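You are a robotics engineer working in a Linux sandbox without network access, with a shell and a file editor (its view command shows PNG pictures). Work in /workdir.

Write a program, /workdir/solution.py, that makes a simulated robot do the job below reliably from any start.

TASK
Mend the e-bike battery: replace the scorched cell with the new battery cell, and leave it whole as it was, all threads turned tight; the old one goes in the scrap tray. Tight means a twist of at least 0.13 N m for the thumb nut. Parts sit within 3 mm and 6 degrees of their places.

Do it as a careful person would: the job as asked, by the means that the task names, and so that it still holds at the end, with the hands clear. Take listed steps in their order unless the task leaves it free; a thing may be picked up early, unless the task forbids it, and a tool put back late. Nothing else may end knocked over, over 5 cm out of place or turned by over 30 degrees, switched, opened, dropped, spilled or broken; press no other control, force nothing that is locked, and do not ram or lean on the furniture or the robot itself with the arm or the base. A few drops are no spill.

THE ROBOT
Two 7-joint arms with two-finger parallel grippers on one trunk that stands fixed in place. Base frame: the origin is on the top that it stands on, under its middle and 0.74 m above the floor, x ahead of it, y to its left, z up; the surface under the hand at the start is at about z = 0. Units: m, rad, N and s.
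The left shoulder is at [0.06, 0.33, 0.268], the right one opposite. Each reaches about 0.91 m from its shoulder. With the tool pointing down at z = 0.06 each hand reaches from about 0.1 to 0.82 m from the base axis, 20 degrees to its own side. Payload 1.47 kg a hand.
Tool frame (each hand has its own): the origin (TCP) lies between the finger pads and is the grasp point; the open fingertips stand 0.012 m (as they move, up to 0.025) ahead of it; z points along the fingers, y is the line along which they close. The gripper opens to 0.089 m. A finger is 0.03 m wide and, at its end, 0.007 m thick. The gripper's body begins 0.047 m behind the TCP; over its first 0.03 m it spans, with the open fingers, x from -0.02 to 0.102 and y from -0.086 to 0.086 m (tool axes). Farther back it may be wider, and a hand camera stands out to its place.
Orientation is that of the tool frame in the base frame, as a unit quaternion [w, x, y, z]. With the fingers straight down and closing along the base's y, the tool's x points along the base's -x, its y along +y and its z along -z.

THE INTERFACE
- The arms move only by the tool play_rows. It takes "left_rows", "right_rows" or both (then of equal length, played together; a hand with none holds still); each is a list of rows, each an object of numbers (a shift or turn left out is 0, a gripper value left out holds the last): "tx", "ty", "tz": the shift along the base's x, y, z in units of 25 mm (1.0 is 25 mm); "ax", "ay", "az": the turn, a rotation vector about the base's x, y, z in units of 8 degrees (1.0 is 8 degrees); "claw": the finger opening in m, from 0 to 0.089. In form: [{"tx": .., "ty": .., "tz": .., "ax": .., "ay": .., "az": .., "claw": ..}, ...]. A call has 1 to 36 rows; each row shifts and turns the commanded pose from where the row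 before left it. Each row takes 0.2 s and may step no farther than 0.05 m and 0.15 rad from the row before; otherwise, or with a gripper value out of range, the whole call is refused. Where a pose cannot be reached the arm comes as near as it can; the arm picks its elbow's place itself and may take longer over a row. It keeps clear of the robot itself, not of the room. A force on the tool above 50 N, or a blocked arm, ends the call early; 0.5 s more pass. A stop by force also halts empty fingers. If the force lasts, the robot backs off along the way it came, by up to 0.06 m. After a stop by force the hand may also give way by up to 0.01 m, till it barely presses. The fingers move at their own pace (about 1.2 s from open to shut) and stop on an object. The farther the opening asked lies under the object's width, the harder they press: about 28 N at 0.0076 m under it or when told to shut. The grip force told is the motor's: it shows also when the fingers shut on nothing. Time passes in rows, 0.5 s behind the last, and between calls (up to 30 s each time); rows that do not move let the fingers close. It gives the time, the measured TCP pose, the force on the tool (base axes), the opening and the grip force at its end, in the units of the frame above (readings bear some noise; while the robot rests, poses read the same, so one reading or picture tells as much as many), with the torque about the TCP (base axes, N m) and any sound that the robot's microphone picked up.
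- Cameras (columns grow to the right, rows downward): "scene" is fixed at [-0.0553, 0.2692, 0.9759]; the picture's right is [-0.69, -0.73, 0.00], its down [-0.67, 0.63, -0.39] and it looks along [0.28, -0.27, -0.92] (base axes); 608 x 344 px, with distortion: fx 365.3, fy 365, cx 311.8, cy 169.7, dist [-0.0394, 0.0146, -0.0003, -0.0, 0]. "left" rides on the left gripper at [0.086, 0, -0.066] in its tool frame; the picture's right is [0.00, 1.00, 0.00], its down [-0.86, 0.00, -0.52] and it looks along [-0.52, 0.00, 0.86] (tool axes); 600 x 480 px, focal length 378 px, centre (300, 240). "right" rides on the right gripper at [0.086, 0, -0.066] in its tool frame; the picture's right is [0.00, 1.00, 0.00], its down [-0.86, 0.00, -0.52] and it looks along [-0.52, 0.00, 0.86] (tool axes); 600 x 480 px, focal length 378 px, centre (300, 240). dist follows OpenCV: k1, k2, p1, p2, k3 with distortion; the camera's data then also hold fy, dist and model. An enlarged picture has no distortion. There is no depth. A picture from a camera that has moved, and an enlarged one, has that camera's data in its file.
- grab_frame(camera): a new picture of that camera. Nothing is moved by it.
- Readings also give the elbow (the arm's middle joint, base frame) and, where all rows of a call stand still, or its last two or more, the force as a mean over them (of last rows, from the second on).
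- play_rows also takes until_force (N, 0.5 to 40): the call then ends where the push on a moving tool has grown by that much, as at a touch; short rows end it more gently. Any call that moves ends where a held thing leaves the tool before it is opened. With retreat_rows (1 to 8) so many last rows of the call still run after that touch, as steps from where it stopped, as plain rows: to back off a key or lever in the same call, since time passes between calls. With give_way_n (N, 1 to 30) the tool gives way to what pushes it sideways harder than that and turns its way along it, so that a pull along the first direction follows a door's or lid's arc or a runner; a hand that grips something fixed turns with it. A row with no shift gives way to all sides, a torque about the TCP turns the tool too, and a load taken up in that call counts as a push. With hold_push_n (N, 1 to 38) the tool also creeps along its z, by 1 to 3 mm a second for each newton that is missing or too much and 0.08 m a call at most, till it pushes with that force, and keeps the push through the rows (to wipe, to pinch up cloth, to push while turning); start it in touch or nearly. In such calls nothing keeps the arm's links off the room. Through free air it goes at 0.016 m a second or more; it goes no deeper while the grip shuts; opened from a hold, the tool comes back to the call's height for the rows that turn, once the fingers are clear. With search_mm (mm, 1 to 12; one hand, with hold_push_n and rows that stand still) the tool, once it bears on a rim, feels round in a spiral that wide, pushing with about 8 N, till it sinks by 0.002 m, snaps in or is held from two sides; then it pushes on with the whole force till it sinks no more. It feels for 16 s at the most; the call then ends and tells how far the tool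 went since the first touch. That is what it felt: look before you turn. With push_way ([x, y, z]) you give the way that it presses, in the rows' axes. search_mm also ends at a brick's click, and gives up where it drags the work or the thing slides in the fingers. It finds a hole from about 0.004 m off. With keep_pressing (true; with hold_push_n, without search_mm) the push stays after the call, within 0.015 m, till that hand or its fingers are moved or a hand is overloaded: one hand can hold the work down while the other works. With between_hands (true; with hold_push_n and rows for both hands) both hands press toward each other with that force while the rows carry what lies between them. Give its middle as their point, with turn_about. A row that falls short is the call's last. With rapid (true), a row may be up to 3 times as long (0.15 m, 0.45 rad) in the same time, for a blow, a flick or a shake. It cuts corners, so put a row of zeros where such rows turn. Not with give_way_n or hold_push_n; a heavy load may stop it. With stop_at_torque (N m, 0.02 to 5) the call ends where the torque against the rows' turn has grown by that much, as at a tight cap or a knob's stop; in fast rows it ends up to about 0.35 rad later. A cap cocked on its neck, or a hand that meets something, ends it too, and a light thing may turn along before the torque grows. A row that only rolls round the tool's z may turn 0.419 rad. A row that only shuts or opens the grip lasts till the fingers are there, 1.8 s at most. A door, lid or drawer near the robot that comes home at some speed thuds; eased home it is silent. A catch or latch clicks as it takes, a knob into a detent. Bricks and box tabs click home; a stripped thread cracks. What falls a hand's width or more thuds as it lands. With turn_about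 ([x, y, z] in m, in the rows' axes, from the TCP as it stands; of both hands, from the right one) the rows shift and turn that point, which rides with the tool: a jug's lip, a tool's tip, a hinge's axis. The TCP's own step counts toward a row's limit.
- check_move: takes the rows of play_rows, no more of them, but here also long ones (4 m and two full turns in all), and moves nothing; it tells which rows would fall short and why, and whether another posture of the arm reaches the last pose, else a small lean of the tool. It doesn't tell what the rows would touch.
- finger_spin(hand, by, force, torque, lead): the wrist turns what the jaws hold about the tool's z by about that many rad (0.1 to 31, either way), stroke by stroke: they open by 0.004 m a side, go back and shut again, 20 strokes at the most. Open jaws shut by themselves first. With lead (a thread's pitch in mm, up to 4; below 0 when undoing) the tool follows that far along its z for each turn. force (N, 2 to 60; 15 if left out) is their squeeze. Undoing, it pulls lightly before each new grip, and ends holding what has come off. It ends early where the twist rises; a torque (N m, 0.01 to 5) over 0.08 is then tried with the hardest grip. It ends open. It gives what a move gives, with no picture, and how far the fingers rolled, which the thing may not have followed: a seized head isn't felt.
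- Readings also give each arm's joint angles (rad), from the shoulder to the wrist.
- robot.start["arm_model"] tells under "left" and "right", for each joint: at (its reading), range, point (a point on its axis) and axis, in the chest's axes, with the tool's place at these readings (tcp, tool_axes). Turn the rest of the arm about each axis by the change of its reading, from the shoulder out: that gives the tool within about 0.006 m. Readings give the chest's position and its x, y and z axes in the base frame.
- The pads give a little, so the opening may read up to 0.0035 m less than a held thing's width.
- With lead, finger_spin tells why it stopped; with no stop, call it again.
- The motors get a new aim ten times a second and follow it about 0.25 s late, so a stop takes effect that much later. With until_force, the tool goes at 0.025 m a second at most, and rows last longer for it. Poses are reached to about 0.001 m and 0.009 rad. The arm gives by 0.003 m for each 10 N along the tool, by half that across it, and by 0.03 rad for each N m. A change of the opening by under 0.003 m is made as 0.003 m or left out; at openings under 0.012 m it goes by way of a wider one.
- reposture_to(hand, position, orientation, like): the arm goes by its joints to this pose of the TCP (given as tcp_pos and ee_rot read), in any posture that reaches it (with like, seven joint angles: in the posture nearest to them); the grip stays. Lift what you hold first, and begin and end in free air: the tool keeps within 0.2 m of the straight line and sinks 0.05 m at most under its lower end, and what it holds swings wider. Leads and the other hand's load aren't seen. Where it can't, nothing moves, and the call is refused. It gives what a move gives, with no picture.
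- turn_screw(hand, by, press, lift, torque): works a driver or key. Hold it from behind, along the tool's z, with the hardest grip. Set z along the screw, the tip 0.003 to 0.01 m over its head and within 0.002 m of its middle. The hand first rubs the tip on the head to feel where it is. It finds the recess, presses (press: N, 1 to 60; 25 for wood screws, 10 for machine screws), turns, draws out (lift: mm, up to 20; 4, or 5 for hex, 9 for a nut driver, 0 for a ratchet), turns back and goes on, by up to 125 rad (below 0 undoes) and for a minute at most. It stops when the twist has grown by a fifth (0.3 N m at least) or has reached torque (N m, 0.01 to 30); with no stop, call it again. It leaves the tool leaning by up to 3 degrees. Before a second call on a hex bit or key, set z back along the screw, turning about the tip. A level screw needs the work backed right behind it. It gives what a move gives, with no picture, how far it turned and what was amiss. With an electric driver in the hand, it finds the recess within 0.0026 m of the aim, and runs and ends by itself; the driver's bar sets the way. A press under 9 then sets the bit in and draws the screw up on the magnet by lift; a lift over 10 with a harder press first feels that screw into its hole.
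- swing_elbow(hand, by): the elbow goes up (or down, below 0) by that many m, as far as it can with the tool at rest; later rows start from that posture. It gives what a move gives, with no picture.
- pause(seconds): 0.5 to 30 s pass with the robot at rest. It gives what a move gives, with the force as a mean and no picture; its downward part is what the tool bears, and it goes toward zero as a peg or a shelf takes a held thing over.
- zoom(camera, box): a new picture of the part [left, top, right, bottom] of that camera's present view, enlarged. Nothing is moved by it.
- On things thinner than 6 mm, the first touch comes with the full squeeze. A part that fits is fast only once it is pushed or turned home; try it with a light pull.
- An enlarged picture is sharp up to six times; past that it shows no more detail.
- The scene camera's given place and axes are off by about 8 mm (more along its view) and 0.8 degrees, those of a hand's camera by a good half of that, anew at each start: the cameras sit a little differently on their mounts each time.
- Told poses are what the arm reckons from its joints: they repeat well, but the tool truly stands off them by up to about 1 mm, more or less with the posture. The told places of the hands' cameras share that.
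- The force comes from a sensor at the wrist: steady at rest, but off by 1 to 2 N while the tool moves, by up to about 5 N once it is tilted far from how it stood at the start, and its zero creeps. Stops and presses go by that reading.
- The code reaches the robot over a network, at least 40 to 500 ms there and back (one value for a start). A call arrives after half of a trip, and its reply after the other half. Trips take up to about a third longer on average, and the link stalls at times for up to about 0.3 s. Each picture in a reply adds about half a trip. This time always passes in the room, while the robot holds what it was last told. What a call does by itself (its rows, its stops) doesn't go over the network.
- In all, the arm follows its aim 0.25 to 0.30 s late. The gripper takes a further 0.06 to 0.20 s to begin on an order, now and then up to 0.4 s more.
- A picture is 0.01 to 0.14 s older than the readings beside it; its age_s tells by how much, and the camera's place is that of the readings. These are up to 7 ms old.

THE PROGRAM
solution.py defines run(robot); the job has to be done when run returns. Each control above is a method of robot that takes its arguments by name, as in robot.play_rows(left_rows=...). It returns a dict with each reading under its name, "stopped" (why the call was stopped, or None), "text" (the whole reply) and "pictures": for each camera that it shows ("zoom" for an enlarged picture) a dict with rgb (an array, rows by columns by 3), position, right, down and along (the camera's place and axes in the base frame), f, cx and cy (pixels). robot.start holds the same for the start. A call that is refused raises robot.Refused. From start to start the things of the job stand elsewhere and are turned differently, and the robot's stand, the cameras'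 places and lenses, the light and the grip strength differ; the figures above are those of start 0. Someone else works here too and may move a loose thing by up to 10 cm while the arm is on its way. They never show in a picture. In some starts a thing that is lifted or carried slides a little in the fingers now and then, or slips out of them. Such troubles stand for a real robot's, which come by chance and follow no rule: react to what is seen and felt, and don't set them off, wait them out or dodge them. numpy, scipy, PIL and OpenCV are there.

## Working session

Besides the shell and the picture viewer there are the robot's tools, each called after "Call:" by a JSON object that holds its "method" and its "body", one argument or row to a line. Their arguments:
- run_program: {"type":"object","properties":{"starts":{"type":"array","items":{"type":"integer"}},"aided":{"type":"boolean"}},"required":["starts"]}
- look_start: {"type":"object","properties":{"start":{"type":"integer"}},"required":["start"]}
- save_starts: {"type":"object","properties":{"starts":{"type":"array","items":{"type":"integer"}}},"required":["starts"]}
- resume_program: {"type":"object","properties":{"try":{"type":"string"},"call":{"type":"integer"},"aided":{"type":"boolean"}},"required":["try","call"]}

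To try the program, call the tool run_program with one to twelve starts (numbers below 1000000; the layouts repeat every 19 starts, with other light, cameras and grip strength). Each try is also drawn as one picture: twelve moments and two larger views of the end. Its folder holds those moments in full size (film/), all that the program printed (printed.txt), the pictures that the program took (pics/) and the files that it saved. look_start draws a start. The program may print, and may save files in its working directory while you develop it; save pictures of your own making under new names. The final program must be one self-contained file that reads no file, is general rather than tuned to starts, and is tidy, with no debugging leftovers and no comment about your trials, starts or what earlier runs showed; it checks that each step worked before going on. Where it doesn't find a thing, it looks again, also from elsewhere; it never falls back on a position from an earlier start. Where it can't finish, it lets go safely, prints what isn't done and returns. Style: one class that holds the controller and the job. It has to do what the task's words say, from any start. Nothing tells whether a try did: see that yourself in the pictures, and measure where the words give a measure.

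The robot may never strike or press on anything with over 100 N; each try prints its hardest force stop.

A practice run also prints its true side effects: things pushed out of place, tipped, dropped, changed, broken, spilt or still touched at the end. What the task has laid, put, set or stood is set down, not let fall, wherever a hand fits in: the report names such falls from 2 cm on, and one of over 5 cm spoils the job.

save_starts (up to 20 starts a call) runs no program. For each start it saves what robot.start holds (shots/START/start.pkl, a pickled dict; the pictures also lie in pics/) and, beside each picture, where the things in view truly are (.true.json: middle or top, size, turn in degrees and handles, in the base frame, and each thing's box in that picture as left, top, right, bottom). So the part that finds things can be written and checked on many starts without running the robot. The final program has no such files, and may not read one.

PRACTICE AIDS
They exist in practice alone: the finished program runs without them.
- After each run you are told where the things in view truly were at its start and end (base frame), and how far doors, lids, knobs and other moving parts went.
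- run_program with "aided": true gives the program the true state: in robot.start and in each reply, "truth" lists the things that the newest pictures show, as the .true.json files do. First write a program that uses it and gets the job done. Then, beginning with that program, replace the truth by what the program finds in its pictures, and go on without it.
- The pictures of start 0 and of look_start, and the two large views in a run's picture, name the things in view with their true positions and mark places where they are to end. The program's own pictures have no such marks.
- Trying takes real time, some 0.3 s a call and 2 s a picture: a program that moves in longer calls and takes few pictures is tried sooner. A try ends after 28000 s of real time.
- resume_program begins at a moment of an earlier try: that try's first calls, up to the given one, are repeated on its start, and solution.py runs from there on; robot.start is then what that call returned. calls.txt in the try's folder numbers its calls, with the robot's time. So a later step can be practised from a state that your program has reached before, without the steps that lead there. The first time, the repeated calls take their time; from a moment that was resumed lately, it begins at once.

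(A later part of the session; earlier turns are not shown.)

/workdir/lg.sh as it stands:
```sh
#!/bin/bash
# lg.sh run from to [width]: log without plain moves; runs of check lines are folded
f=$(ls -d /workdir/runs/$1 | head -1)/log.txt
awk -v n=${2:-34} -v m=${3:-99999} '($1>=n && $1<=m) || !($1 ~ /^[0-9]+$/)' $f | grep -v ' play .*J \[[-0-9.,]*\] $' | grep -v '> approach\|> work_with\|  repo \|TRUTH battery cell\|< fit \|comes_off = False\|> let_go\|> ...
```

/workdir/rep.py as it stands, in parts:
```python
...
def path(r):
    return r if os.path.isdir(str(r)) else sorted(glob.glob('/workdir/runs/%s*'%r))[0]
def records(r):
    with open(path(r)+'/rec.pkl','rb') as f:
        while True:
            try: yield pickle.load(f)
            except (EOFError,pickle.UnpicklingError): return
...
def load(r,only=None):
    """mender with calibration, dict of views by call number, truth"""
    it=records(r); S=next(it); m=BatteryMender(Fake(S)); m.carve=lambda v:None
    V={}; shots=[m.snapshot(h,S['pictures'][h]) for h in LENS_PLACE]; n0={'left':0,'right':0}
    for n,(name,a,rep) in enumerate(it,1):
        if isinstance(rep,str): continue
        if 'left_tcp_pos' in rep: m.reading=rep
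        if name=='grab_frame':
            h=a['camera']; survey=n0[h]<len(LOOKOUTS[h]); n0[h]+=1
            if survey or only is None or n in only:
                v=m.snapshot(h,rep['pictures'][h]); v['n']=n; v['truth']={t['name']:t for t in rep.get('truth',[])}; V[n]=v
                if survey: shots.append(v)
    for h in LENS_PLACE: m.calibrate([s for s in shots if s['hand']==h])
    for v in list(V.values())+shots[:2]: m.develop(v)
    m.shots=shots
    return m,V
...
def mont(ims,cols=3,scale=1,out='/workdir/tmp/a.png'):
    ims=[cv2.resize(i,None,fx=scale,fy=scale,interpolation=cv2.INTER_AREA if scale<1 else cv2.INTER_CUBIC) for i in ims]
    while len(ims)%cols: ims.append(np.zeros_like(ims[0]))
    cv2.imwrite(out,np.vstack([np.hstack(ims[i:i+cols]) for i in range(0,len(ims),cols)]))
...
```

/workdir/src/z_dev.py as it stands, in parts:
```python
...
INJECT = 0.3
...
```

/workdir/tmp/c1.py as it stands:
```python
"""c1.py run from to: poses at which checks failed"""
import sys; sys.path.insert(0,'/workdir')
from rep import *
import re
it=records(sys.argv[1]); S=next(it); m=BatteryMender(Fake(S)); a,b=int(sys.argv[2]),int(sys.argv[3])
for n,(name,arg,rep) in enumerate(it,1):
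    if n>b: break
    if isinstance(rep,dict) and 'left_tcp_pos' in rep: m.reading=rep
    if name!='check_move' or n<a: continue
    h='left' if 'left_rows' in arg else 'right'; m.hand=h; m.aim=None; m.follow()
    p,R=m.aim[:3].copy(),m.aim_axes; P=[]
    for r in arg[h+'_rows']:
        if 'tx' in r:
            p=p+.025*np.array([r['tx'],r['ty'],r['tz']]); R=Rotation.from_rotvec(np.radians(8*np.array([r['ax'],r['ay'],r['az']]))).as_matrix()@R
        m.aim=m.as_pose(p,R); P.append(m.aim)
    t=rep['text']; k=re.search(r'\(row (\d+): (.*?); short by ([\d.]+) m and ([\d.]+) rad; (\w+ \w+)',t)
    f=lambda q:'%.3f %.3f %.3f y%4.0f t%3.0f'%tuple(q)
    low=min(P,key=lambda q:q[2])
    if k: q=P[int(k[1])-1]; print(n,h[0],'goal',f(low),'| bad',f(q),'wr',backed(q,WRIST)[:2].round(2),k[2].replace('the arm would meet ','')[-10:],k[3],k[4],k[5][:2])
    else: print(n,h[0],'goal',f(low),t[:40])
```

Call:
{"method": "run_program", "body": {
  "starts": [209,210,211,212,213,214,215,216,217,218,219,220],
  "aided": true
}}

```text
start 209: the program ran to its end; ended at 4058 s after 4829 calls; force stops 0; side effects: none; picture: runs/042_start209/film.png
truly, at the start (base frame, m): battery cell middle [0.003, 0.233, 0.035], turned -59.0 degrees; battery cover middle [0.225, 0.08, 0.06], turned -90.0 degrees; pack scrap top [0.175, -0.213, 0.004], turned -69.0 degrees; battery leaflet middle [0.472, 0.137, 0.133], turned -101.0 degrees; cell block middle [0.225, 0.41, 0.011], turned -90.0 degrees; scrap tray middle [0.175, -0.213, 0.013], turned -69.0 degrees
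truly, at the end (base frame, m): 
Stopped because there is no room for the new cell. Not done: fit the new cell; put the bar back on; put the second nut back on; put the first nut back on; put the cover back on

start 210: the program ran to its end; ended at 1855 s after 1537 calls; force stops 0; side effects: none; picture: runs/042_start210/film.png
truly, at the start (base frame, m): battery cell middle [0.413, 0.312, 0.035], turned 170.0 degrees; battery cover middle [0.275, 0.03, 0.06], turned -90.0 degrees; pack scrap top [0.148, -0.179, 0.004], turned -97.0 degrees; battery leaflet middle [0.585, 0.021, 0.133], turned -100.0 degrees; scrap tray middle [0.148, -0.179, 0.013], turned -97.0 degrees; cell block middle [0.275, 0.36, 0.011], turned -90.0 degrees
truly, at the end (base frame, m): 
Stopped because the old cell cannot be brought to its place. Not done: put the scorched cell in the scrap tray; fit the new cell; put the bar back on; put the second nut back on; put the first nut back on; put the cover back on

start 211: the program ran to its end; ended at 939 s after 506 calls; force stops 0; side effects: none; picture: runs/042_start211/film.png
truly, at the start (base frame, m): battery cell middle [0.12, -0.036, 0.035], turned -122.0 degrees; battery cover middle [0.275, 0.03, 0.06], turned -90.0 degrees; pack scrap top [0.164, -0.206, 0.004], turned -72.0 degrees; battery leaflet middle [0.512, -0.03, 0.133], turned -79.0 degrees; scrap tray middle [0.164, -0.206, 0.013], turned -72.0 degrees; cell block middle [0.275, 0.36, 0.011], turned -90.0 degrees
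truly, at the end (base frame, m): battery cover middle [0.275, 0.03, 0.061], turned -90.0 degrees; scorched cell middle [0.164, -0.206, 0.039], turned -130.0 degrees; pack scrap top [0.164, -0.206, 0.004], turned -72.0 degrees; battery leaflet middle [0.512, -0.03, 0.133], turned -79.0 degrees; scrap tray middle [0.164, -0.206, 0.013], turned -72.0 degrees
The battery is mended.

start 212: the program ran to its end; ended at 608 s after 301 calls; force stops 0; side effects: pack burnt was dropped, not set down; picture: runs/042_start212/film.png
truly, at the start (base frame, m): battery cell middle [0.136, 0.144, 0.035], turned -12.0 degrees; battery cover middle [0.275, 0.13, 0.06], turned -90.0 degrees; pack scrap top [0.337, -0.177, 0.004], turned -66.0 degrees; battery leaflet middle [0.462, 0.264, 0.133], turned -89.0 degrees; scrap tray middle [0.337, -0.177, 0.013], turned -66.0 degrees; cell block middle [0.275, 0.46, 0.011], turned -90.0 degrees
truly, at the end (base frame, m): 
Stopped because there is no way to the old cell. Not done: put the scorched cell in the scrap tray; fit the new cell; put the bar back on; put the second nut back on; put the first nut back on; put the cover back on

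start 213: the program ran to its end; ended at 558 s after 275 calls; force stops 0; side effects: none; picture: runs/042_start213/film.png
truly, at the start (base frame, m): battery cell middle [0.4, 0.373, 0.035], turned 24.0 degrees; battery cover middle [0.225, 0.18, 0.06], turned -90.0 degrees; pack scrap top [0.341, -0.077, 0.004], turned -94.0 degrees; battery leaflet middle [0.507, 0.091, 0.133], turned -92.0 degrees; scrap tray middle [0.341, -0.077, 0.013], turned -94.0 degrees; cell block middle [0.225, 0.51, 0.011], turned -90.0 degrees
truly, at the end (base frame, m): 
Stopped because there is no way to the bar. Not done: put the bar back on; put the second nut back on; put the first nut back on; put the cover back on

start 214: the program ran to its end; ended at 805 s after 419 calls; force stops 0; side effects: none; picture: runs/042_start214/film.png
truly, at the start (base frame, m): battery cell middle [0.366, 0.053, 0.035], turned 165.0 degrees; battery cover middle [0.275, 0.18, 0.06], turned -90.0 degrees; pack scrap top [0.294, -0.145, 0.004], turned -90.0 degrees; battery leaflet middle [0.556, 0.299, 0.133], turned -71.0 degrees; scrap tray middle [0.294, -0.145, 0.013], turned -90.0 degrees; cell block middle [0.275, 0.51, 0.011], turned -90.0 degrees
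truly, at the end (base frame, m): battery cover middle [0.275, 0.18, 0.06], turned -90.0 degrees; scorched cell middle [0.293, -0.144, 0.039], turned -142.0 degrees; pack scrap top [0.294, -0.145, 0.004], turned -90.0 degrees; scrap tray middle [0.294, -0.145, 0.013], turned -90.0 degrees
The battery is mended.

start 215: the program ran to its end; ended at 893 s after 391 calls; force stops 0; side effects: none; picture: runs/042_start215/film.png
truly, at the start (base frame, m): battery cover middle [0.225, 0.18, 0.06], turned -90.0 degrees; pack scrap top [0.165, -0.137, 0.004], turned -108.0 degrees; cell block middle [0.225, 0.51, 0.011], turned -90.0 degrees; battery leaflet middle [0.509, 0.139, 0.133], turned -107.0 degrees; scrap tray middle [0.165, -0.137, 0.013], turned -108.0 degrees
truly, at the end (base frame, m): 
Stopped because there is no way to the first nut. Not done: put the first nut back on; put the cover back on

start 216: the program ran to its end; ended at 293 s after 134 calls; force stops 0; side effects: none; picture: runs/042_start216/film.png
truly, at the start (base frame, m): battery cell middle [0.066, 0.16, 0.035], turned 60.0 degrees; battery cover middle [0.175, 0.13, 0.06], turned -90.0 degrees; pack scrap top [0.142, -0.151, 0.004], turned -112.0 degrees; battery leaflet middle [0.405, 0.244, 0.133], turned -73.0 degrees; cell block middle [0.175, 0.46, 0.011], turned -90.0 degrees; scrap tray middle [0.142, -0.151, 0.013], turned -112.0 degrees
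truly, at the end (base frame, m): battery cell middle [0.066, 0.16, 0.035], turned 60.0 degrees; battery cell middle [0.175, 0.07, 0.043], turned -90.0 degrees; battery cell middle [0.175, 0.046, 0.043], turned -90.0 degrees; battery cell middle [0.175, 0.022, 0.043], turned -90.0 degrees; contact rail middle [0.175, 0.13, 0.083], turned -90.0 degrees; thumb nut middle [0.175, 0.267, 0.094], turned -90.0 degrees; thumb nut middle [0.28, 0.049, 0.007], turned -12.0 degrees; battery cover middle [0.361, -0.187, 0.046], turned -90.0 degrees; pack scrap top [0.142, -0.151, 0.004], turned -112.0 degrees
Stopped because there is no way to the second nut. Not done: take the second nut off; take the bar off; find the scorched cell; put the scorched cell in the scrap tray; fit the new cell; put the bar back on; put the second nut back on; put the first nut back on; put the cover back on

start 217: the program ran to its end; ended at 880 s after 385 calls; force stops 0; side effects: none; picture: runs/042_start217/film.png
truly, at the start (base frame, m): battery cell middle [0.442, 0.303, 0.035], turned 10.0 degrees; battery cover middle [0.275, 0.08, 0.06], turned -90.0 degrees; pack scrap top [0.257, -0.247, 0.004], turned -81.0 degrees; battery leaflet middle [0.483, 0.001, 0.133], turned -92.0 degrees; scrap tray middle [0.257, -0.247, 0.013], turned -81.0 degrees; cell block middle [0.275, 0.41, 0.011], turned -90.0 degrees
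truly, at the end (base frame, m): battery cell middle [0.275, 0.093, 0.043], turned 101.0 degrees; battery cover middle [0.275, 0.08, 0.06], turned -90.0 degrees; scorched cell middle [0.263, -0.245, 0.039], turned -155.0 degrees; pack scrap top [0.257, -0.247, 0.004], turned -81.0 degrees; scrap tray middle [0.257, -0.247, 0.013], turned -81.0 degrees
The battery is mended.

start 218: the program ran to its end; ended at 714 s after 434 calls; force stops 0; side effects: none; picture: runs/042_start218/film.png
truly, at the start (base frame, m): battery cell middle [0.149, 0.305, 0.035], turned 153.0 degrees; battery cover middle [0.275, 0.13, 0.06], turned -90.0 degrees; pack scrap top [0.143, -0.111, 0.004], turned -57.0 degrees; cell block middle [0.275, 0.46, 0.011], turned -90.0 degrees; battery leaflet middle [0.485, 0.001, 0.133], turned -70.0 degrees
truly, at the end (base frame, m): 
Stopped because there is no way to the second nut. Not done: put the second nut back on; put the first nut back on; put the cover back on

start 219: the program ran to its end; ended at 804 s after 490 calls; force stops 0; side effects: pack burnt was dropped, not set down; picture: runs/042_start219/film.png
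truly, at the start (base frame, m): battery cell middle [0.211, 0.025, 0.035], turned 41.0 degrees; battery cover middle [0.275, 0.03, 0.06], turned -90.0 degrees; pack scrap top [0.146, -0.098, 0.004], turned 10.0 degrees; battery leaflet middle [0.495, -0.024, 0.133], turned -91.0 degrees; scrap tray middle [0.146, -0.098, 0.013], turned 10.0 degrees; cell block middle [0.275, 0.36, 0.011], turned -90.0 degrees
truly, at the end (base frame, m): battery cell middle [0.275, 0.138, 0.043], turned -90.0 degrees; battery cell middle [0.275, 0.114, 0.043], turned -90.0 degrees; battery cell middle [0.275, 0.09, 0.043], turned -90.0 degrees; battery cell middle [0.275, 0.066, 0.043], turned -90.0 degrees; battery cell middle [0.275, 0.042, 0.043], turned 19.0 degrees; battery cell middle [0.275, 0.018, 0.043], turned -88.0 degrees; battery cell middle [0.275, -0.005, 0.043], turned -90.0 degrees; battery cell middle [0.275, -0.03, 0.043], turned -90.0 degrees; battery cell middle [0.275, -0.054, 0.043], turned -90.0 degrees; battery cell middle [0.275, -0.078, 0.043], turned -90.0 degrees; contact rail middle [0.302, -0.327, 0.097], turned -104.0 degrees; thumb nut middle [0.129, 0.031, 0.007], turned -38.0 degrees; thumb nut middle [0.129, 0.109, 0.007], turned 33.0 degrees; battery cover middle [0.362, -0.34, 0.046], turned -180.0 degrees; scorched cell middle [0.132, -0.107, 0.015], turned 63.0 degrees; pack scrap top [0.145, -0.1, 0.004], turned 11.0 degrees
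Stopped because the bar does not stay in sight. Not done: put the bar back on; put the second nut back on; put the first nut back on; put the cover back on

start 220: the program ran to its end; ended at 762 s after 396 calls; force stops 1, the hardest at 55 N; side effects: none; picture: runs/042_start220/film.png
truly, at the start (base frame, m): battery cell middle [0.032, 0.243, 0.035], turned 152.0 degrees; battery cover middle [0.175, 0.13, 0.06], turned -90.0 degrees; pack scrap top [0.105, -0.154, 0.004], turned -126.0 degrees; battery leaflet middle [0.441, 0.09, 0.133], turned -84.0 degrees; cell block middle [0.175, 0.46, 0.011], turned -90.0 degrees
truly, at the end (base frame, m): battery cell middle [0.175, 0.238, 0.043], turned -90.0 degrees; battery cell middle [0.175, 0.214, 0.043], turned -90.0 degrees; battery cell middle [0.175, 0.19, 0.043], turned -90.0 degrees; battery cell middle [0.175, 0.166, 0.043], turned -88.0 degrees; battery cell middle [0.282, 0.028, 0.01], turned -64.0 degrees; battery cell middle [0.488, -0.337, 0.011], turned -10.0 degrees; battery cell middle [0.175, 0.094, 0.043], turned -90.0 degrees; battery cell middle [0.175, 0.07, 0.043], turned -90.0 degrees; battery cell middle [0.175, 0.046, 0.043], turned -90.0 degrees; battery cell middle [0.175, 0.022, 0.043], turned -90.0 degrees; contact rail middle [0.255, -0.118, 0.005], turned -108.0 degrees; thumb nut middle [0.248, 0.116, 0.007], turned -63.0 degrees; thumb nut middle [0.269, 0.191, 0.007], turned 18.0 degrees; battery cover middle [0.351, -0.29, 0.046], turned -151.0 degrees; scorched cell middle [0.104, -0.153, 0.039], turned -99.0 degrees; pack scrap top [0.105, -0.154, 0.004], turned -126.0 degrees
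Stopped because there is no way to the new cell. Not done: fit the new cell; put the bar back on; put the second nut back on; put the first nut back on; put the cover back on
```

```bash
cd /workdir && cat > sm.sh <<'EOF'
#!/bin/bash
# sm.sh NNN: troubles per try, repeats folded
for d in $(ls -d /workdir/runs/$1* | sort -V); do echo == $(basename $d) $(tail -1 $d/printed.txt | cut -c1-40); grep "^ *[0-9]* *[0-9.]* < .*RAISED\|INJECT\|Error\|crack\|force on the tool rose\|blocked" $d/log.txt | sed 's/  */ /g; s/ play .*!!/ !!/; s/ < [a-z_]* RAISED//; s/ out of the fingers//' | cut -d' ' -f2,4- | cut -c1-110 | awk '{k=$0; sub(/^[0-9]+ /,"",k); if(k==l){c++} else {if(l!="") printf "%s%s; ", p, (c>1?" x" c:""); p=$0; l=k; c=1}} END{if(l!="") print p (c>1?" x" c:"")}' | cut -c1-${2:-700}; done
EOF
./sm.sh 042
```

```text
== 042_start209 Stopped because there is no room for the
85 INJECT first nut 0 of 11; 87 the first nut slipped; 221 INJECT new cell 25 of 62; 223 the new cell slipped; 260 INJECT new cell 9 of 18; 262 the new cell slipped; 964 there is no room for the new cell; 1587.4 is no room for the new cell; 2073.6 is no room for the new cell; 2606.3 is no room for the new cell; 3083.1 is no room for the new cell; 3550.3 is no room for the new cell
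== 042_start210 Stopped because the old cell cannot be b
124 INJECT second nut 3 of 17; 126 the second nut slipped; 142 INJECT second nut 8 of 19; 144 the second nut slipped; 189 INJECT old cell 1 of 19; 191 the old cell slipped; 244 INJECT old cell 2 of 5; 246 the old cell slipped; 438 the old cell cannot be brought to its place x3; 1461.3 old cell cannot be brought to its place; 1635.8 old cell cannot be brought to its place; 1848.5 old cell cannot be brought to its place
== 042_start211 The battery is mended.
52 the cover slipped; 126 INJECT second nut 15 of 18; 128 the second nut slipped; 198 the new cell slipped x2; 342 INJECT second nut 10 of 13; 344 the second nut slipped
== 042_start212 Stopped because there is no way to the o
128 INJECT second nut 22 of 33; 130 the second nut slipped; 173 INJECT old cell 8 of 32; 175 the old cell slipped; 189 the old cell does not lie as it did; 205 there is no way to the old cell x6
== 042_start213 Stopped because there is no way to the b
89 INJECT first nut 4 of 18; 91 the first nut slipped; 129 INJECT second nut 10 of 16; 131 the second nut slipped; 151 the bar slipped; 211 there is no way to the bar x8
== 042_start214 The battery is mended.
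87 INJECT first nut 8 of 19; 89 the first nut slipped; 164 INJECT bar 18 of 25; 166 the bar slipped; 211 INJECT new cell 4 of 13; 213 the new cell slipped; 254 the bar slipped; 270 INJECT bar 12 of 23; 272 the bar slipped
== 042_start215 Stopped because there is no way to the f
311 INJECT first nut 7 of 13; 313 the first nut slipped; 324 there is no way to the first nut x7
== 042_start216 Stopped because there is no way to the s
49 INJECT cover 22 of 26; 51 the cover slipped; 96 there is no way to the second nut x8
== 042_start217 The battery is mended.
123 INJECT second nut 38 of 53; 126 the second nut slipped; 175 INJECT old cell 15 of 23; 177 the old cell slipped
== 042_start218 Stopped because there is no way to the s
127 INJECT second nut 59 of 67; 130 the second nut slipped; 150 INJECT bar 8 of 13; 152 the bar slipped; 277 INJECT new cell 1 of 13; 279 the new cell slipped; 355 the fingers missed the nut; 369 there is no way to the second nut x3; 400 reposture_to was refused: it found no way there; nothing moved; 411 there is no way to the second nut x3
== 042_start219 Stopped because the bar does not stay in
182 INJECT old cell 3 of 15; 184 the old cell slipped; 205 INJECT old cell 11 of 35; 207 the old cell slipped; 256 INJECT bar 31 of 59; 258 the bar slipped; 293 the bar does not stay in sight x7
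== 042_start220 Stopped because there is no way to the n
149 INJECT second nut 10 of 53; 151 the second nut slipped; 272 the new cell does not go into its seat; 304 INJECT new cell 42 of 47; 307 the new cell slipped; 327 INJECT new cell 41 of 46; 330 the new cell slipped; 343 there is no way to the new cell x5
```

```bash
cd /workdir && cat > tmp/v6.py <<'EOF'
"""v6.py run:call ...: the first picture at or after a call"""
import sys; sys.path.insert(0,'/workdir')
from rep import *
ims=[]
for a in sys.argv[1:]:
    r,n=a.split(':'); n=int(n); it=records(r); next(it)
    for k,(name,arg,rep) in enumerate(it,1):
        if k>=n and name=='grab_frame':
            im=rep['pictures'][arg['camera']]['rgb'][...,::-1].copy(); cv2.putText(im,'%s:%d'%(r[-3:],k),(5,24),0,.8,(0,255,255),2); ims.append(im); break
mont(ims,4,0.66)
EOF
python tmp/v6.py 042_start209:264 042_start210:248 042_start212:190 042_start213:153 042_start215:315 042_start218:357 042_start219:260 042_start220:332
for a in 209:262:300 210:246:300 212:175:206 213:151:170 215:313:324 218:340:370 220:262:275; do IFS=: read s f t <<< $a; echo == $s; ./lg.sh 042_start$s $f $t 170 | grep -v 'approach =\|> fetch\|> pick\|> recover\|< .* RAISED\|TRUTH \(cell bl\|battery le\|scrap\|battery co\)\|> put ~\|pick = F' | head -12; done
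```

```text
== 209
 265 500.5 < spot new cell [<view 265>] [0.5868 -0.1086 0.0783 -117.0002 -19.2639] 0.3 = [0.577 -0.1332 0.035 -180. 0.] 
 265 500.5 > fit_new_cell
 269 509.4 < spot new cell [<view 269>] [0.577 -0.1332 0.035 -180. 0.] 0.14 = [0.5757 -0.1353 0.035 -180. 0.] 
 279 524.0 > seat ~ 0.008
 280 524.0 check: right row 4: the arm is stretched; short by 0.03 m and 0.0 rad; another posture of the arm reaches the last pose)
   ...5 checks
== 210
 249 504.3 TRUTH scorched cell [0.521, -0.457, 0.011] -93.0 90
 249 504.3 < spot old cell [<view 249>] [0.5196 -0.4795 0.0472 -180.229 -89.771] 0.3 = [0.5195 -0.4581 0.0105 -182.1185 -90.] (0.7s)
 249 504.3 > scrap_old_cell
 251 507.5 check: right row 5: the arm is stretched; short by 0.089 m and 0.0 rad; another posture of the arm reaches the last pose)
   ...33 checks
== 212
 178 410.8 TRUTH thumb nut [0.42, -0.028, 0.007] 157.0 0
 178 410.8 TRUTH scorched cell [0.392, 0.033, 0.011] -90.0 90
 178 410.8 < spot old cell [<view 178>] [0.3083 -0.0235 0.1649 -123.1272 0.3024] 0.3 = [0.3684 0.0386 0.035 -180. 0.] (0.9s)
 178 410.8 > scrap_old_cell
 182 416.6 TRUTH thumb nut [0.347, -0.179, 0.011] -41.0 0
 182 416.6 < spot tray [<view 182>] [0.3377 -0.1771 0.013 -66.4272 0.] 0.14 = [0.3376 -0.1773 0.013 -66.3942 0.] 
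 189 427.7 < spot old cell [<view 189>] [0.3684 0.0386 0.035 -180. 0.] 0.14 = [0.394 0.0333 0.0105 -179.6301 -90.] (0.5s)
 191 431.0 > scrap_old_cell
 195 438.6 < spot tray [<view 195>] [0.3376 -0.1773 0.013 -66.3942 0.] 0.14 = [0.3376 -0.1772 0.013 -66.4103 0.] 
== 213
 151 352.4 play 14 aim [0.12 0.07 0.0477 -90.0159 -0.4219] at [0.1408, 0.0921, 0.0609] w 0.0 g 18.3 F [0.0, 0.6, 0.2] J [0.9,0.2,0.5,2.4,-0.2,0.6,-0.1] !! stopped in row 
 154 355.3 < spot bar [<view 154>] [0.1408 0.092 0.0374 -89.919 -0.064] 0.3 = [0.1571 0.1105 0.0043 -89.935 0.] (0.7s)
 154 355.3 > take_off bar
 154 355.3 > inspect_row
 157 360.9 < inspect_row = [<view 157>, ~] 
 157 360.9 > scrap_old_cell
 159 363.1 < spot tray [<view 159>] [0.3412 -0.077 0.013 -93.9308 0.] 0.14 = None 
 162 367.0 TRUTH contact rail [0.157, 0.11, 0.005] -90.0 0
 162 367.0 < spot tray [<view 162>] [0.3412 -0.077 0.013 -93.9308 0.] 0.3 0.4 = [0.3411 -0.0766 0.013 -93.7061 0.] 
 170 380.8 > measure_load
== 215
 316 752.4 < spot first nut [<view 316>] [0.2248 0.0436 0.1229 -24.0135 0.0477] 0.3 = [0.1853 0.0608 0.006 0. 0.] 
 316 752.4 > put_on first nut
== 218
 340 553.2 TRUTH thumb nut [0.515, -0.308, 0.01] 36.0 90
 340 553.2 TRUTH thumb nut [0.6, -0.282, 0.007] 131.0 0
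 345 561.0 > screw_on second nut
 345 561.0 > seat ~ 0.007
 348 575.3 > measure_load
 351 578.6 play 12 {'until_force': 3.0} aim [0.2737 0.2674 0.0965 -19.6864 0.] at [0.2743, 0.2673, 0.1246] w 0.0132 g 28.0 F [-0.3, 0.3, 0.9] J [0.9,0.7,0.5,1.4,-0.4,1.1,
 351 578.6 < touch_down [0.2737 0.2674 0.1145 -19.6864 0.] = 0.0101 
 352 579.8 play 7 {'until_force': 6} aim [0.2737 0.2674 0.0965 -19.6864 0.] at [0.2744, 0.2681, 0.1245] w 0.0132 g 27.9 F [-0.3, 0.0, 1.5] J [0.9,0.7,0.5,1.4,-0.4,1.1,-1.
 352 579.8 < touch_down [0.2737 0.2674 0.1145 -19.6864 0.] 6 = 0.01 
 353 587.3 play 3 {'hold_push_n': 8, 'search_mm': 5, 'push_way': [0, 0, -1]} aim [0.2744 0.2681 0.1245 -19.5845 0.0585] at [0.2651, 0.2713, 0.1189] w 0.0132 g 27.8 F [-0.
 357 593.5 > put_on second nut
 361 600.2 < spot second nut [<view 361>] [0.2737 0.2674 0.093 0. 0.] 0.14 = None 
== 220
 265 533.7 > measure_load
 266 533.7 < sunk <view 266> [0.1742 0.1409 0.1462 -269.8514 0.0622] = -0.0005 
 268 540.4 play 31 {'until_force': 3.0} aim [0.1751 0.1292 0.0599 -270.0074 -15.] at [0.1751, 0.1291, 0.1037] w 0.0208 g 27.7 F [-0.3, 0.6, -1.2] J [1.1,0.1,0.2,2.4,0.1,0
 268 540.4 < touch_down [0.1751 0.1292 0.0779 -270.0074 -15.] = 0.0258 
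 269 541.9 play 11 {'until_force': 6} aim [0.1751 0.1292 0.0599 -270.0074 -15.] at [0.1755, 0.1287, 0.0973] w 0.0208 g 27.7 F [-0.1, 0.1, -1.0] J [1.1,0.1,0.2,2.4,0.2,0.4
 269 541.9 < touch_down [0.1751 0.1292 0.0779 -270.0074 -15.] 6 = 0.0194 
 270 549.7 play 3 {'hold_push_n': 8, 'search_mm': 5, 'push_way': [0, 0, -1]} aim [0.1755 0.1287 0.0973 -270.0386 -14.7826] at [0.1751, 0.1287, 0.0907] w 0.0208 g 28.2 F [
 272 553.4 > put_aside
 275 563.6 play 14 {'until_force': 3.0} aim [0.4721 -0.38 0.0516 -180.0074 -15.] at [0.4725, -0.3803, 0.0832] w 0.0208 g 27.4 F [0.6, 0.2, -1.3] J [0.7,0.3,-0.8,2.2,0.2,1
 275 563.6 < touch_down [0.4721 -0.38 0.0696 -180.0074 -15.] = 0.01361 
```

View /workdir/tmp/a.png

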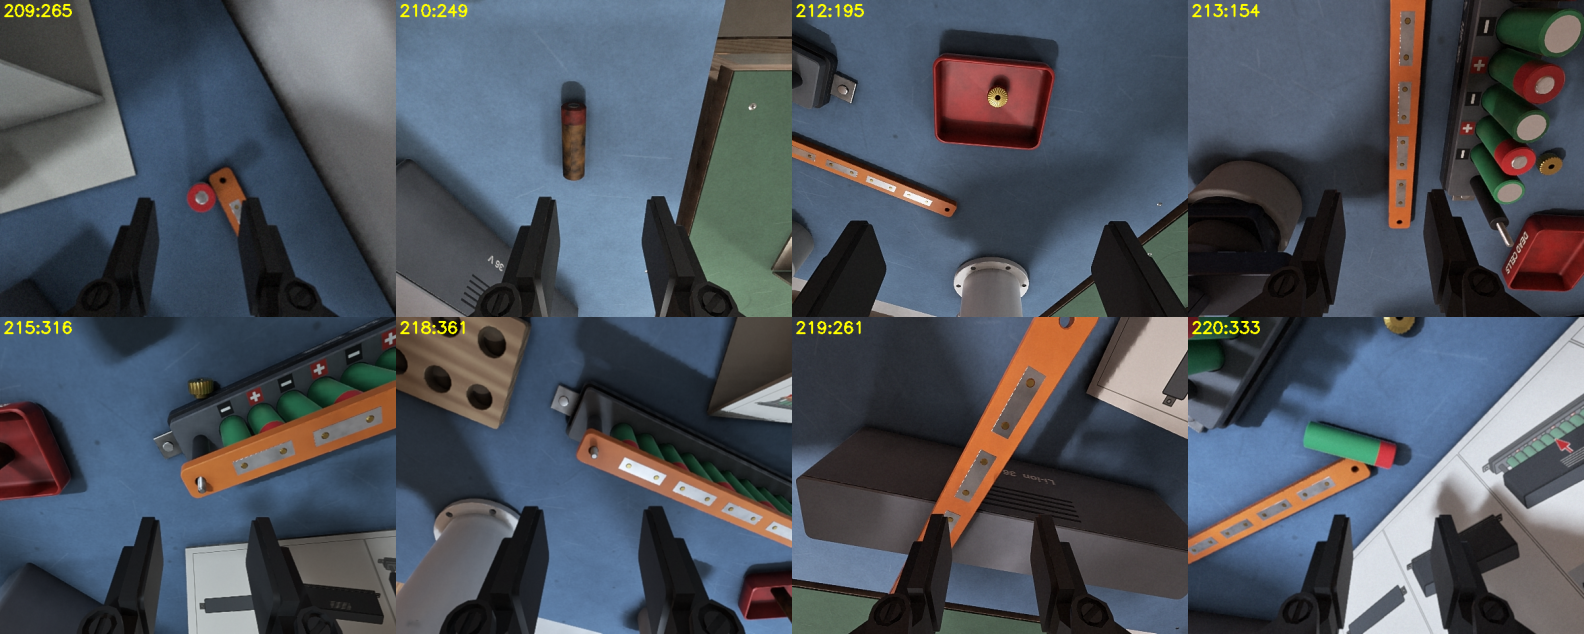

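```bash
cd /workdir && ./lg.sh 042_start216 80 98 230 | head; python tmp/c1.py 042_start216 85 96 | cut -c1-125; echo; python tmp/c1.py 042_start209 280 300 | cut -c1-125 | head -12;  python tmp/c1.py 042_start209 400 900 | awk 'NR%100==1' | cut -c1-125; grep -a ' 27[5-9] .*play' runs/042_start209/log.txt | cut -c1-200 | tail -2; echo; ./lg.sh 042_start210 250 440 150 | grep 'approach =\|touch_down' | head -12;  python tmp/c1.py 042_start210 251 290 | awk 'NR%5==1' | cut -c1-125; grep -a '^ *34[0-9] .*play' runs/042_start218/log.txt | cut -c1-170
```

```text
 86 230.7 < comes_off = True 
 87 232.3 > put_aside
 87 232.3 > put ~
 89 237.5 < approach = [[0.28 0.05 0.0475 -119.9799 0.], [0.28 0.05 0.0275 -119.9799 0.], [0.28 0.05 0.1075 -119.9799 0.], [0.28 0.05 0.0275 -119.9799 0.]] 
 90 239.9 play 10 {'until_force': 3.0} aim [0.28 0.05 0.0095 -119.9799 0.] at [0.2806, 0.0507, 0.0283] w 0.02 g 28.0 F [-0.3, 0.4, 0.6] J [0.8,0.3,0.2,2.4,-0.1,0.5,0.1] !! stopped in row 7: touch
 90 239.9 < touch_down [0.28 0.05 0.0275 -119.9799 0.] = 0.0008 
 93 242.9 < spot first nut [<view 93>] [0.2806 0.0507 0.0068 -120.0979 0.] 0.14 = [0.281 0.0504 0.006 -180. 0.] 
 93 242.9 > take_off second nut
 93 242.9 > unscrew second nut
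 95 244.8 check: right row 14: the arm would meet the other arm; short by 0.004 m and 0.017 rad; another posture of the arm reaches the last pose)
88 r goal 0.280 0.050 0.029 y-120 t -0 every row is in reach
95 r goal 0.174 0.267 0.115 y-206 t -0 | bad 0.174 0.267 0.145 y-206 t -0 wr [0.17 0.27]  other arm 0.004 0.017 an
96 r goal 0.174 0.267 0.115 y-206 t -0 | bad 0.174 0.267 0.145 y-206 t -0 wr [0.17 0.27]  other arm 0.003 0.0 an

280 r goal 0.225 0.091 0.078 y -90 t  0 | bad 0.575 -0.135 0.494 y-204 t  0 wr [ 0.57 -0.13]  stretched 0.03 0.0 an
287 r goal 0.226 0.091 0.079 y -90 t -0 | bad 0.576 -0.135 0.495 y-204 t -0 wr [ 0.58 -0.14]  stretched 0.032 0.0 an
288 r goal 0.226 0.091 0.079 y -90 t -0 | bad 0.576 -0.135 0.495 y-204 t -0 wr [ 0.58 -0.14]  stretched 0.032 0.0 an
294 r goal 0.225 0.090 0.079 y -90 t -0 | bad 0.576 -0.136 0.494 y-204 t -0 wr [ 0.58 -0.14]  stretched 0.034 0.0 an
295 r goal 0.225 0.090 0.079 y-270 t -0 | bad 0.576 -0.136 0.494 y-204 t -0 wr [ 0.58 -0.14]  stretched 0.034 0.0 an
404 r goal 0.511 -0.260 0.070 y-165 t  0 | bad 0.576 -0.135 0.494 y-204 t  0 wr [ 0.58 -0.13]  stretched 0.031 0.0 an
646 r goal 0.310 0.139 0.070 y -75 t  0 | bad 0.576 -0.136 0.495 y-204 t  0 wr [ 0.58 -0.14]  stretched 0.032 0.0 an
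899 r goal 0.300 -0.050 0.070 y-210 t  0 | bad 0.576 -0.135 0.494 y-204 t  0 wr [ 0.58 -0.14]  stretched 0.031 0.0 an
 278  523.2    play 5 {'until_force': 38} aim [  0.5757  -0.1353  0.092 -204.1593  0.  ] at [0.5755, -0.135, 0.0918] w 0.0208 g 27.8 F [-0.5, -0.2, -0.7] J [0.2,0.4,0.2,1.9,-0.1,0.8,0.9] 
 279  524.0    play 1  aim [  0.5757  -0.1353  0.102 -204.1593  0.  ] at [0.5751, -0.1353, 0.1017] w 0.0208 g 28.1 F [-0.5, 0.2, -1.0] J [0.2,0.4,0.2,1.9,-0.1,0.9,0.9] 

 355 592.8 < approach = [[0.15 0.06 0.36 -251.5651 0.]] 
 358 596.0 < approach = [[0.27 0.1 0.36 -227.6026 0.]] 
 366 609.8 < approach = [[0.5395 -0.4588 0.11 -182.1185 0.], [0.5395 -0.4588 0.07 -182.1185 0.], [0.5395 -0.4588 0.03 -182.1185 0.], [0.5395 -0.4588 0
 377 623.2 < approach = [[0.54 -0.48 0.067 -180.0597 0.], [0.54 -0.48 0.03 -180.0597 0.], [0.54 -0.48 0.11 -180.0597 0.], [0.54 -0.48 0.03 -180.0597 0
 378 626.3 < touch_down [0.54 -0.48 0.03 -180.0597 0.] = 0.0003027 
 385 633.8 < approach = [[0.5395 -0.4807 0.11 -180.022 0.], [0.5395 -0.4807 0.07 -180.022 0.], [0.5395 -0.4807 0.03 -180.022 0.], [0.5395 -0.4807 0.05
 396 647.2 < approach = [[0.54 -0.48 0.067 -180.0597 0.], [0.54 -0.48 0.03 -180.0597 0.], [0.54 -0.48 0.11 -180.0597 0.], [0.54 -0.48 0.03 -180.0597 0
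 397 650.2 < touch_down [0.54 -0.48 0.03 -180.0597 0.] = 0.0001027 
 404 657.7 < approach = [[0.5407 -0.4793 0.11 -178.8527 0.], [0.5407 -0.4793 0.07 -178.8527 0.], [0.5407 -0.4793 0.03 -178.8527 0.], [0.5407 -0.4793 0
 415 671.0 < approach = [[0.54 -0.48 0.067 -180.0597 0.], [0.54 -0.48 0.03 -180.0597 0.], [0.54 -0.48 0.11 -180.0597 0.], [0.54 -0.48 0.03 -180.0597 0
 416 674.1 < touch_down [0.54 -0.48 0.03 -180.0597 0.] = 0.001003 
 423 681.3 < approach = [[0.5402 -0.4802 0.11 -179.9414 0.], [0.5402 -0.4802 0.07 -179.9414 0.], [0.5402 -0.4802 0.03 -179.9414 0.], [0.5402 -0.4802 0
251 r goal 0.479 -0.433 0.200 y-171 t -2 | bad 0.539 -0.480 0.600 y-180 t  0 wr [ 0.54 -0.48]  stretched 0.089 0.0 an
264 r goal 0.487 -0.433 0.200 y-178 t -2 | bad 0.539 -0.480 0.599 y-180 t  0 wr [ 0.54 -0.48]  stretched 0.089 0.0 an
274 r goal 0.489 -0.419 0.200 y-180 t  0 | bad 0.539 -0.480 0.600 y-180 t  0 wr [ 0.54 -0.48]  stretched 0.088 0.0 an
279 r goal 0.484 -0.426 0.200 y-171 t -2 | bad 0.539 -0.480 0.600 y-180 t  0 wr [ 0.54 -0.48]  stretched 0.088 0.0 an
284 r goal 0.488 -0.429 0.200 y-178 t -2 | bad 0.539 -0.480 0.600 y-180 t  0 wr [ 0.54 -0.48]  stretched 0.088 0.0 an
290 r goal 0.536 -0.402 0.200 y-180 t  0 | bad 0.538 -0.480 0.600 y-180 t  0 wr [ 0.54 -0.48]  stretched 0.088 0.0 an
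 341  554.5    play 1  aim [  0.5127  -0.3051  0.0635 -177.0444  0.  ] at [0.5122, -0.3057, 0.0633] w 0.04 g 0.1 F [0.4, 0.3, 0.4] J [-0.1,0.2,0.1,2.3,-0.0,0.6,0.0] 
 342  556.8    play 8 {'until_force': 4} aim [  0.5127  -0.3051  0.0275 -177.0444  0.  ] at [0.5127, -0.3056, 0.0272] w 0.04 g 0.1 F [-0.2, 0.3, 0.4] J [-0.0,0.3,0.1,2.3,
 343  558.4    play 1  aim [  0.5127  -0.3051  0.0275 -177.0444  0.  ] at [0.5128, -0.3056, 0.0274] w 0.0192 g 27.4 F [0.1, 0.3, 0.8] J [-0.0,0.3,0.1,2.3,-0.1,0.5,0.0] 
 344  560.1    play 5 {'until_force': 38} aim [  0.5127  -0.3051  0.0495 -177.0444  0.  ] at [0.5125, -0.3056, 0.0494] w 0.0192 g 28.1 F [0.1, 0.1, 0.3] J [-0.1,0.3,0.1,2
 345  561.0    play 1  aim [  0.5127  -0.3051  0.0495 -177.0444  0.  ] at [0.5125, -0.3057, 0.0492] w 0.0192 g 28.2 F [0.2, 0.0, 0.2] J [-0.1,0.3,0.1,2.3,-0.0,0.6,0.0] 
 347  569.8     play 36  aim [ 0.2737  0.2674  0.1445 -19.6864  0.  ] at [0.1603, 0.0091, 0.134] w 0.0192 g 27.7 F [0.1, 0.2, 0.3] J [0.6,-0.3,0.6,2.6,0.3,0.8,-0.5] 
 348  575.3     play 24  aim [ 0.2737  0.2674  0.1445 -19.6864  0.  ] at [0.2736, 0.2666, 0.1445] w 0.0192 g 28.2 F [0.2, 0.1, 0.6] J [0.9,0.7,0.5,1.4,-0.3,1.1,-1.4] 
```

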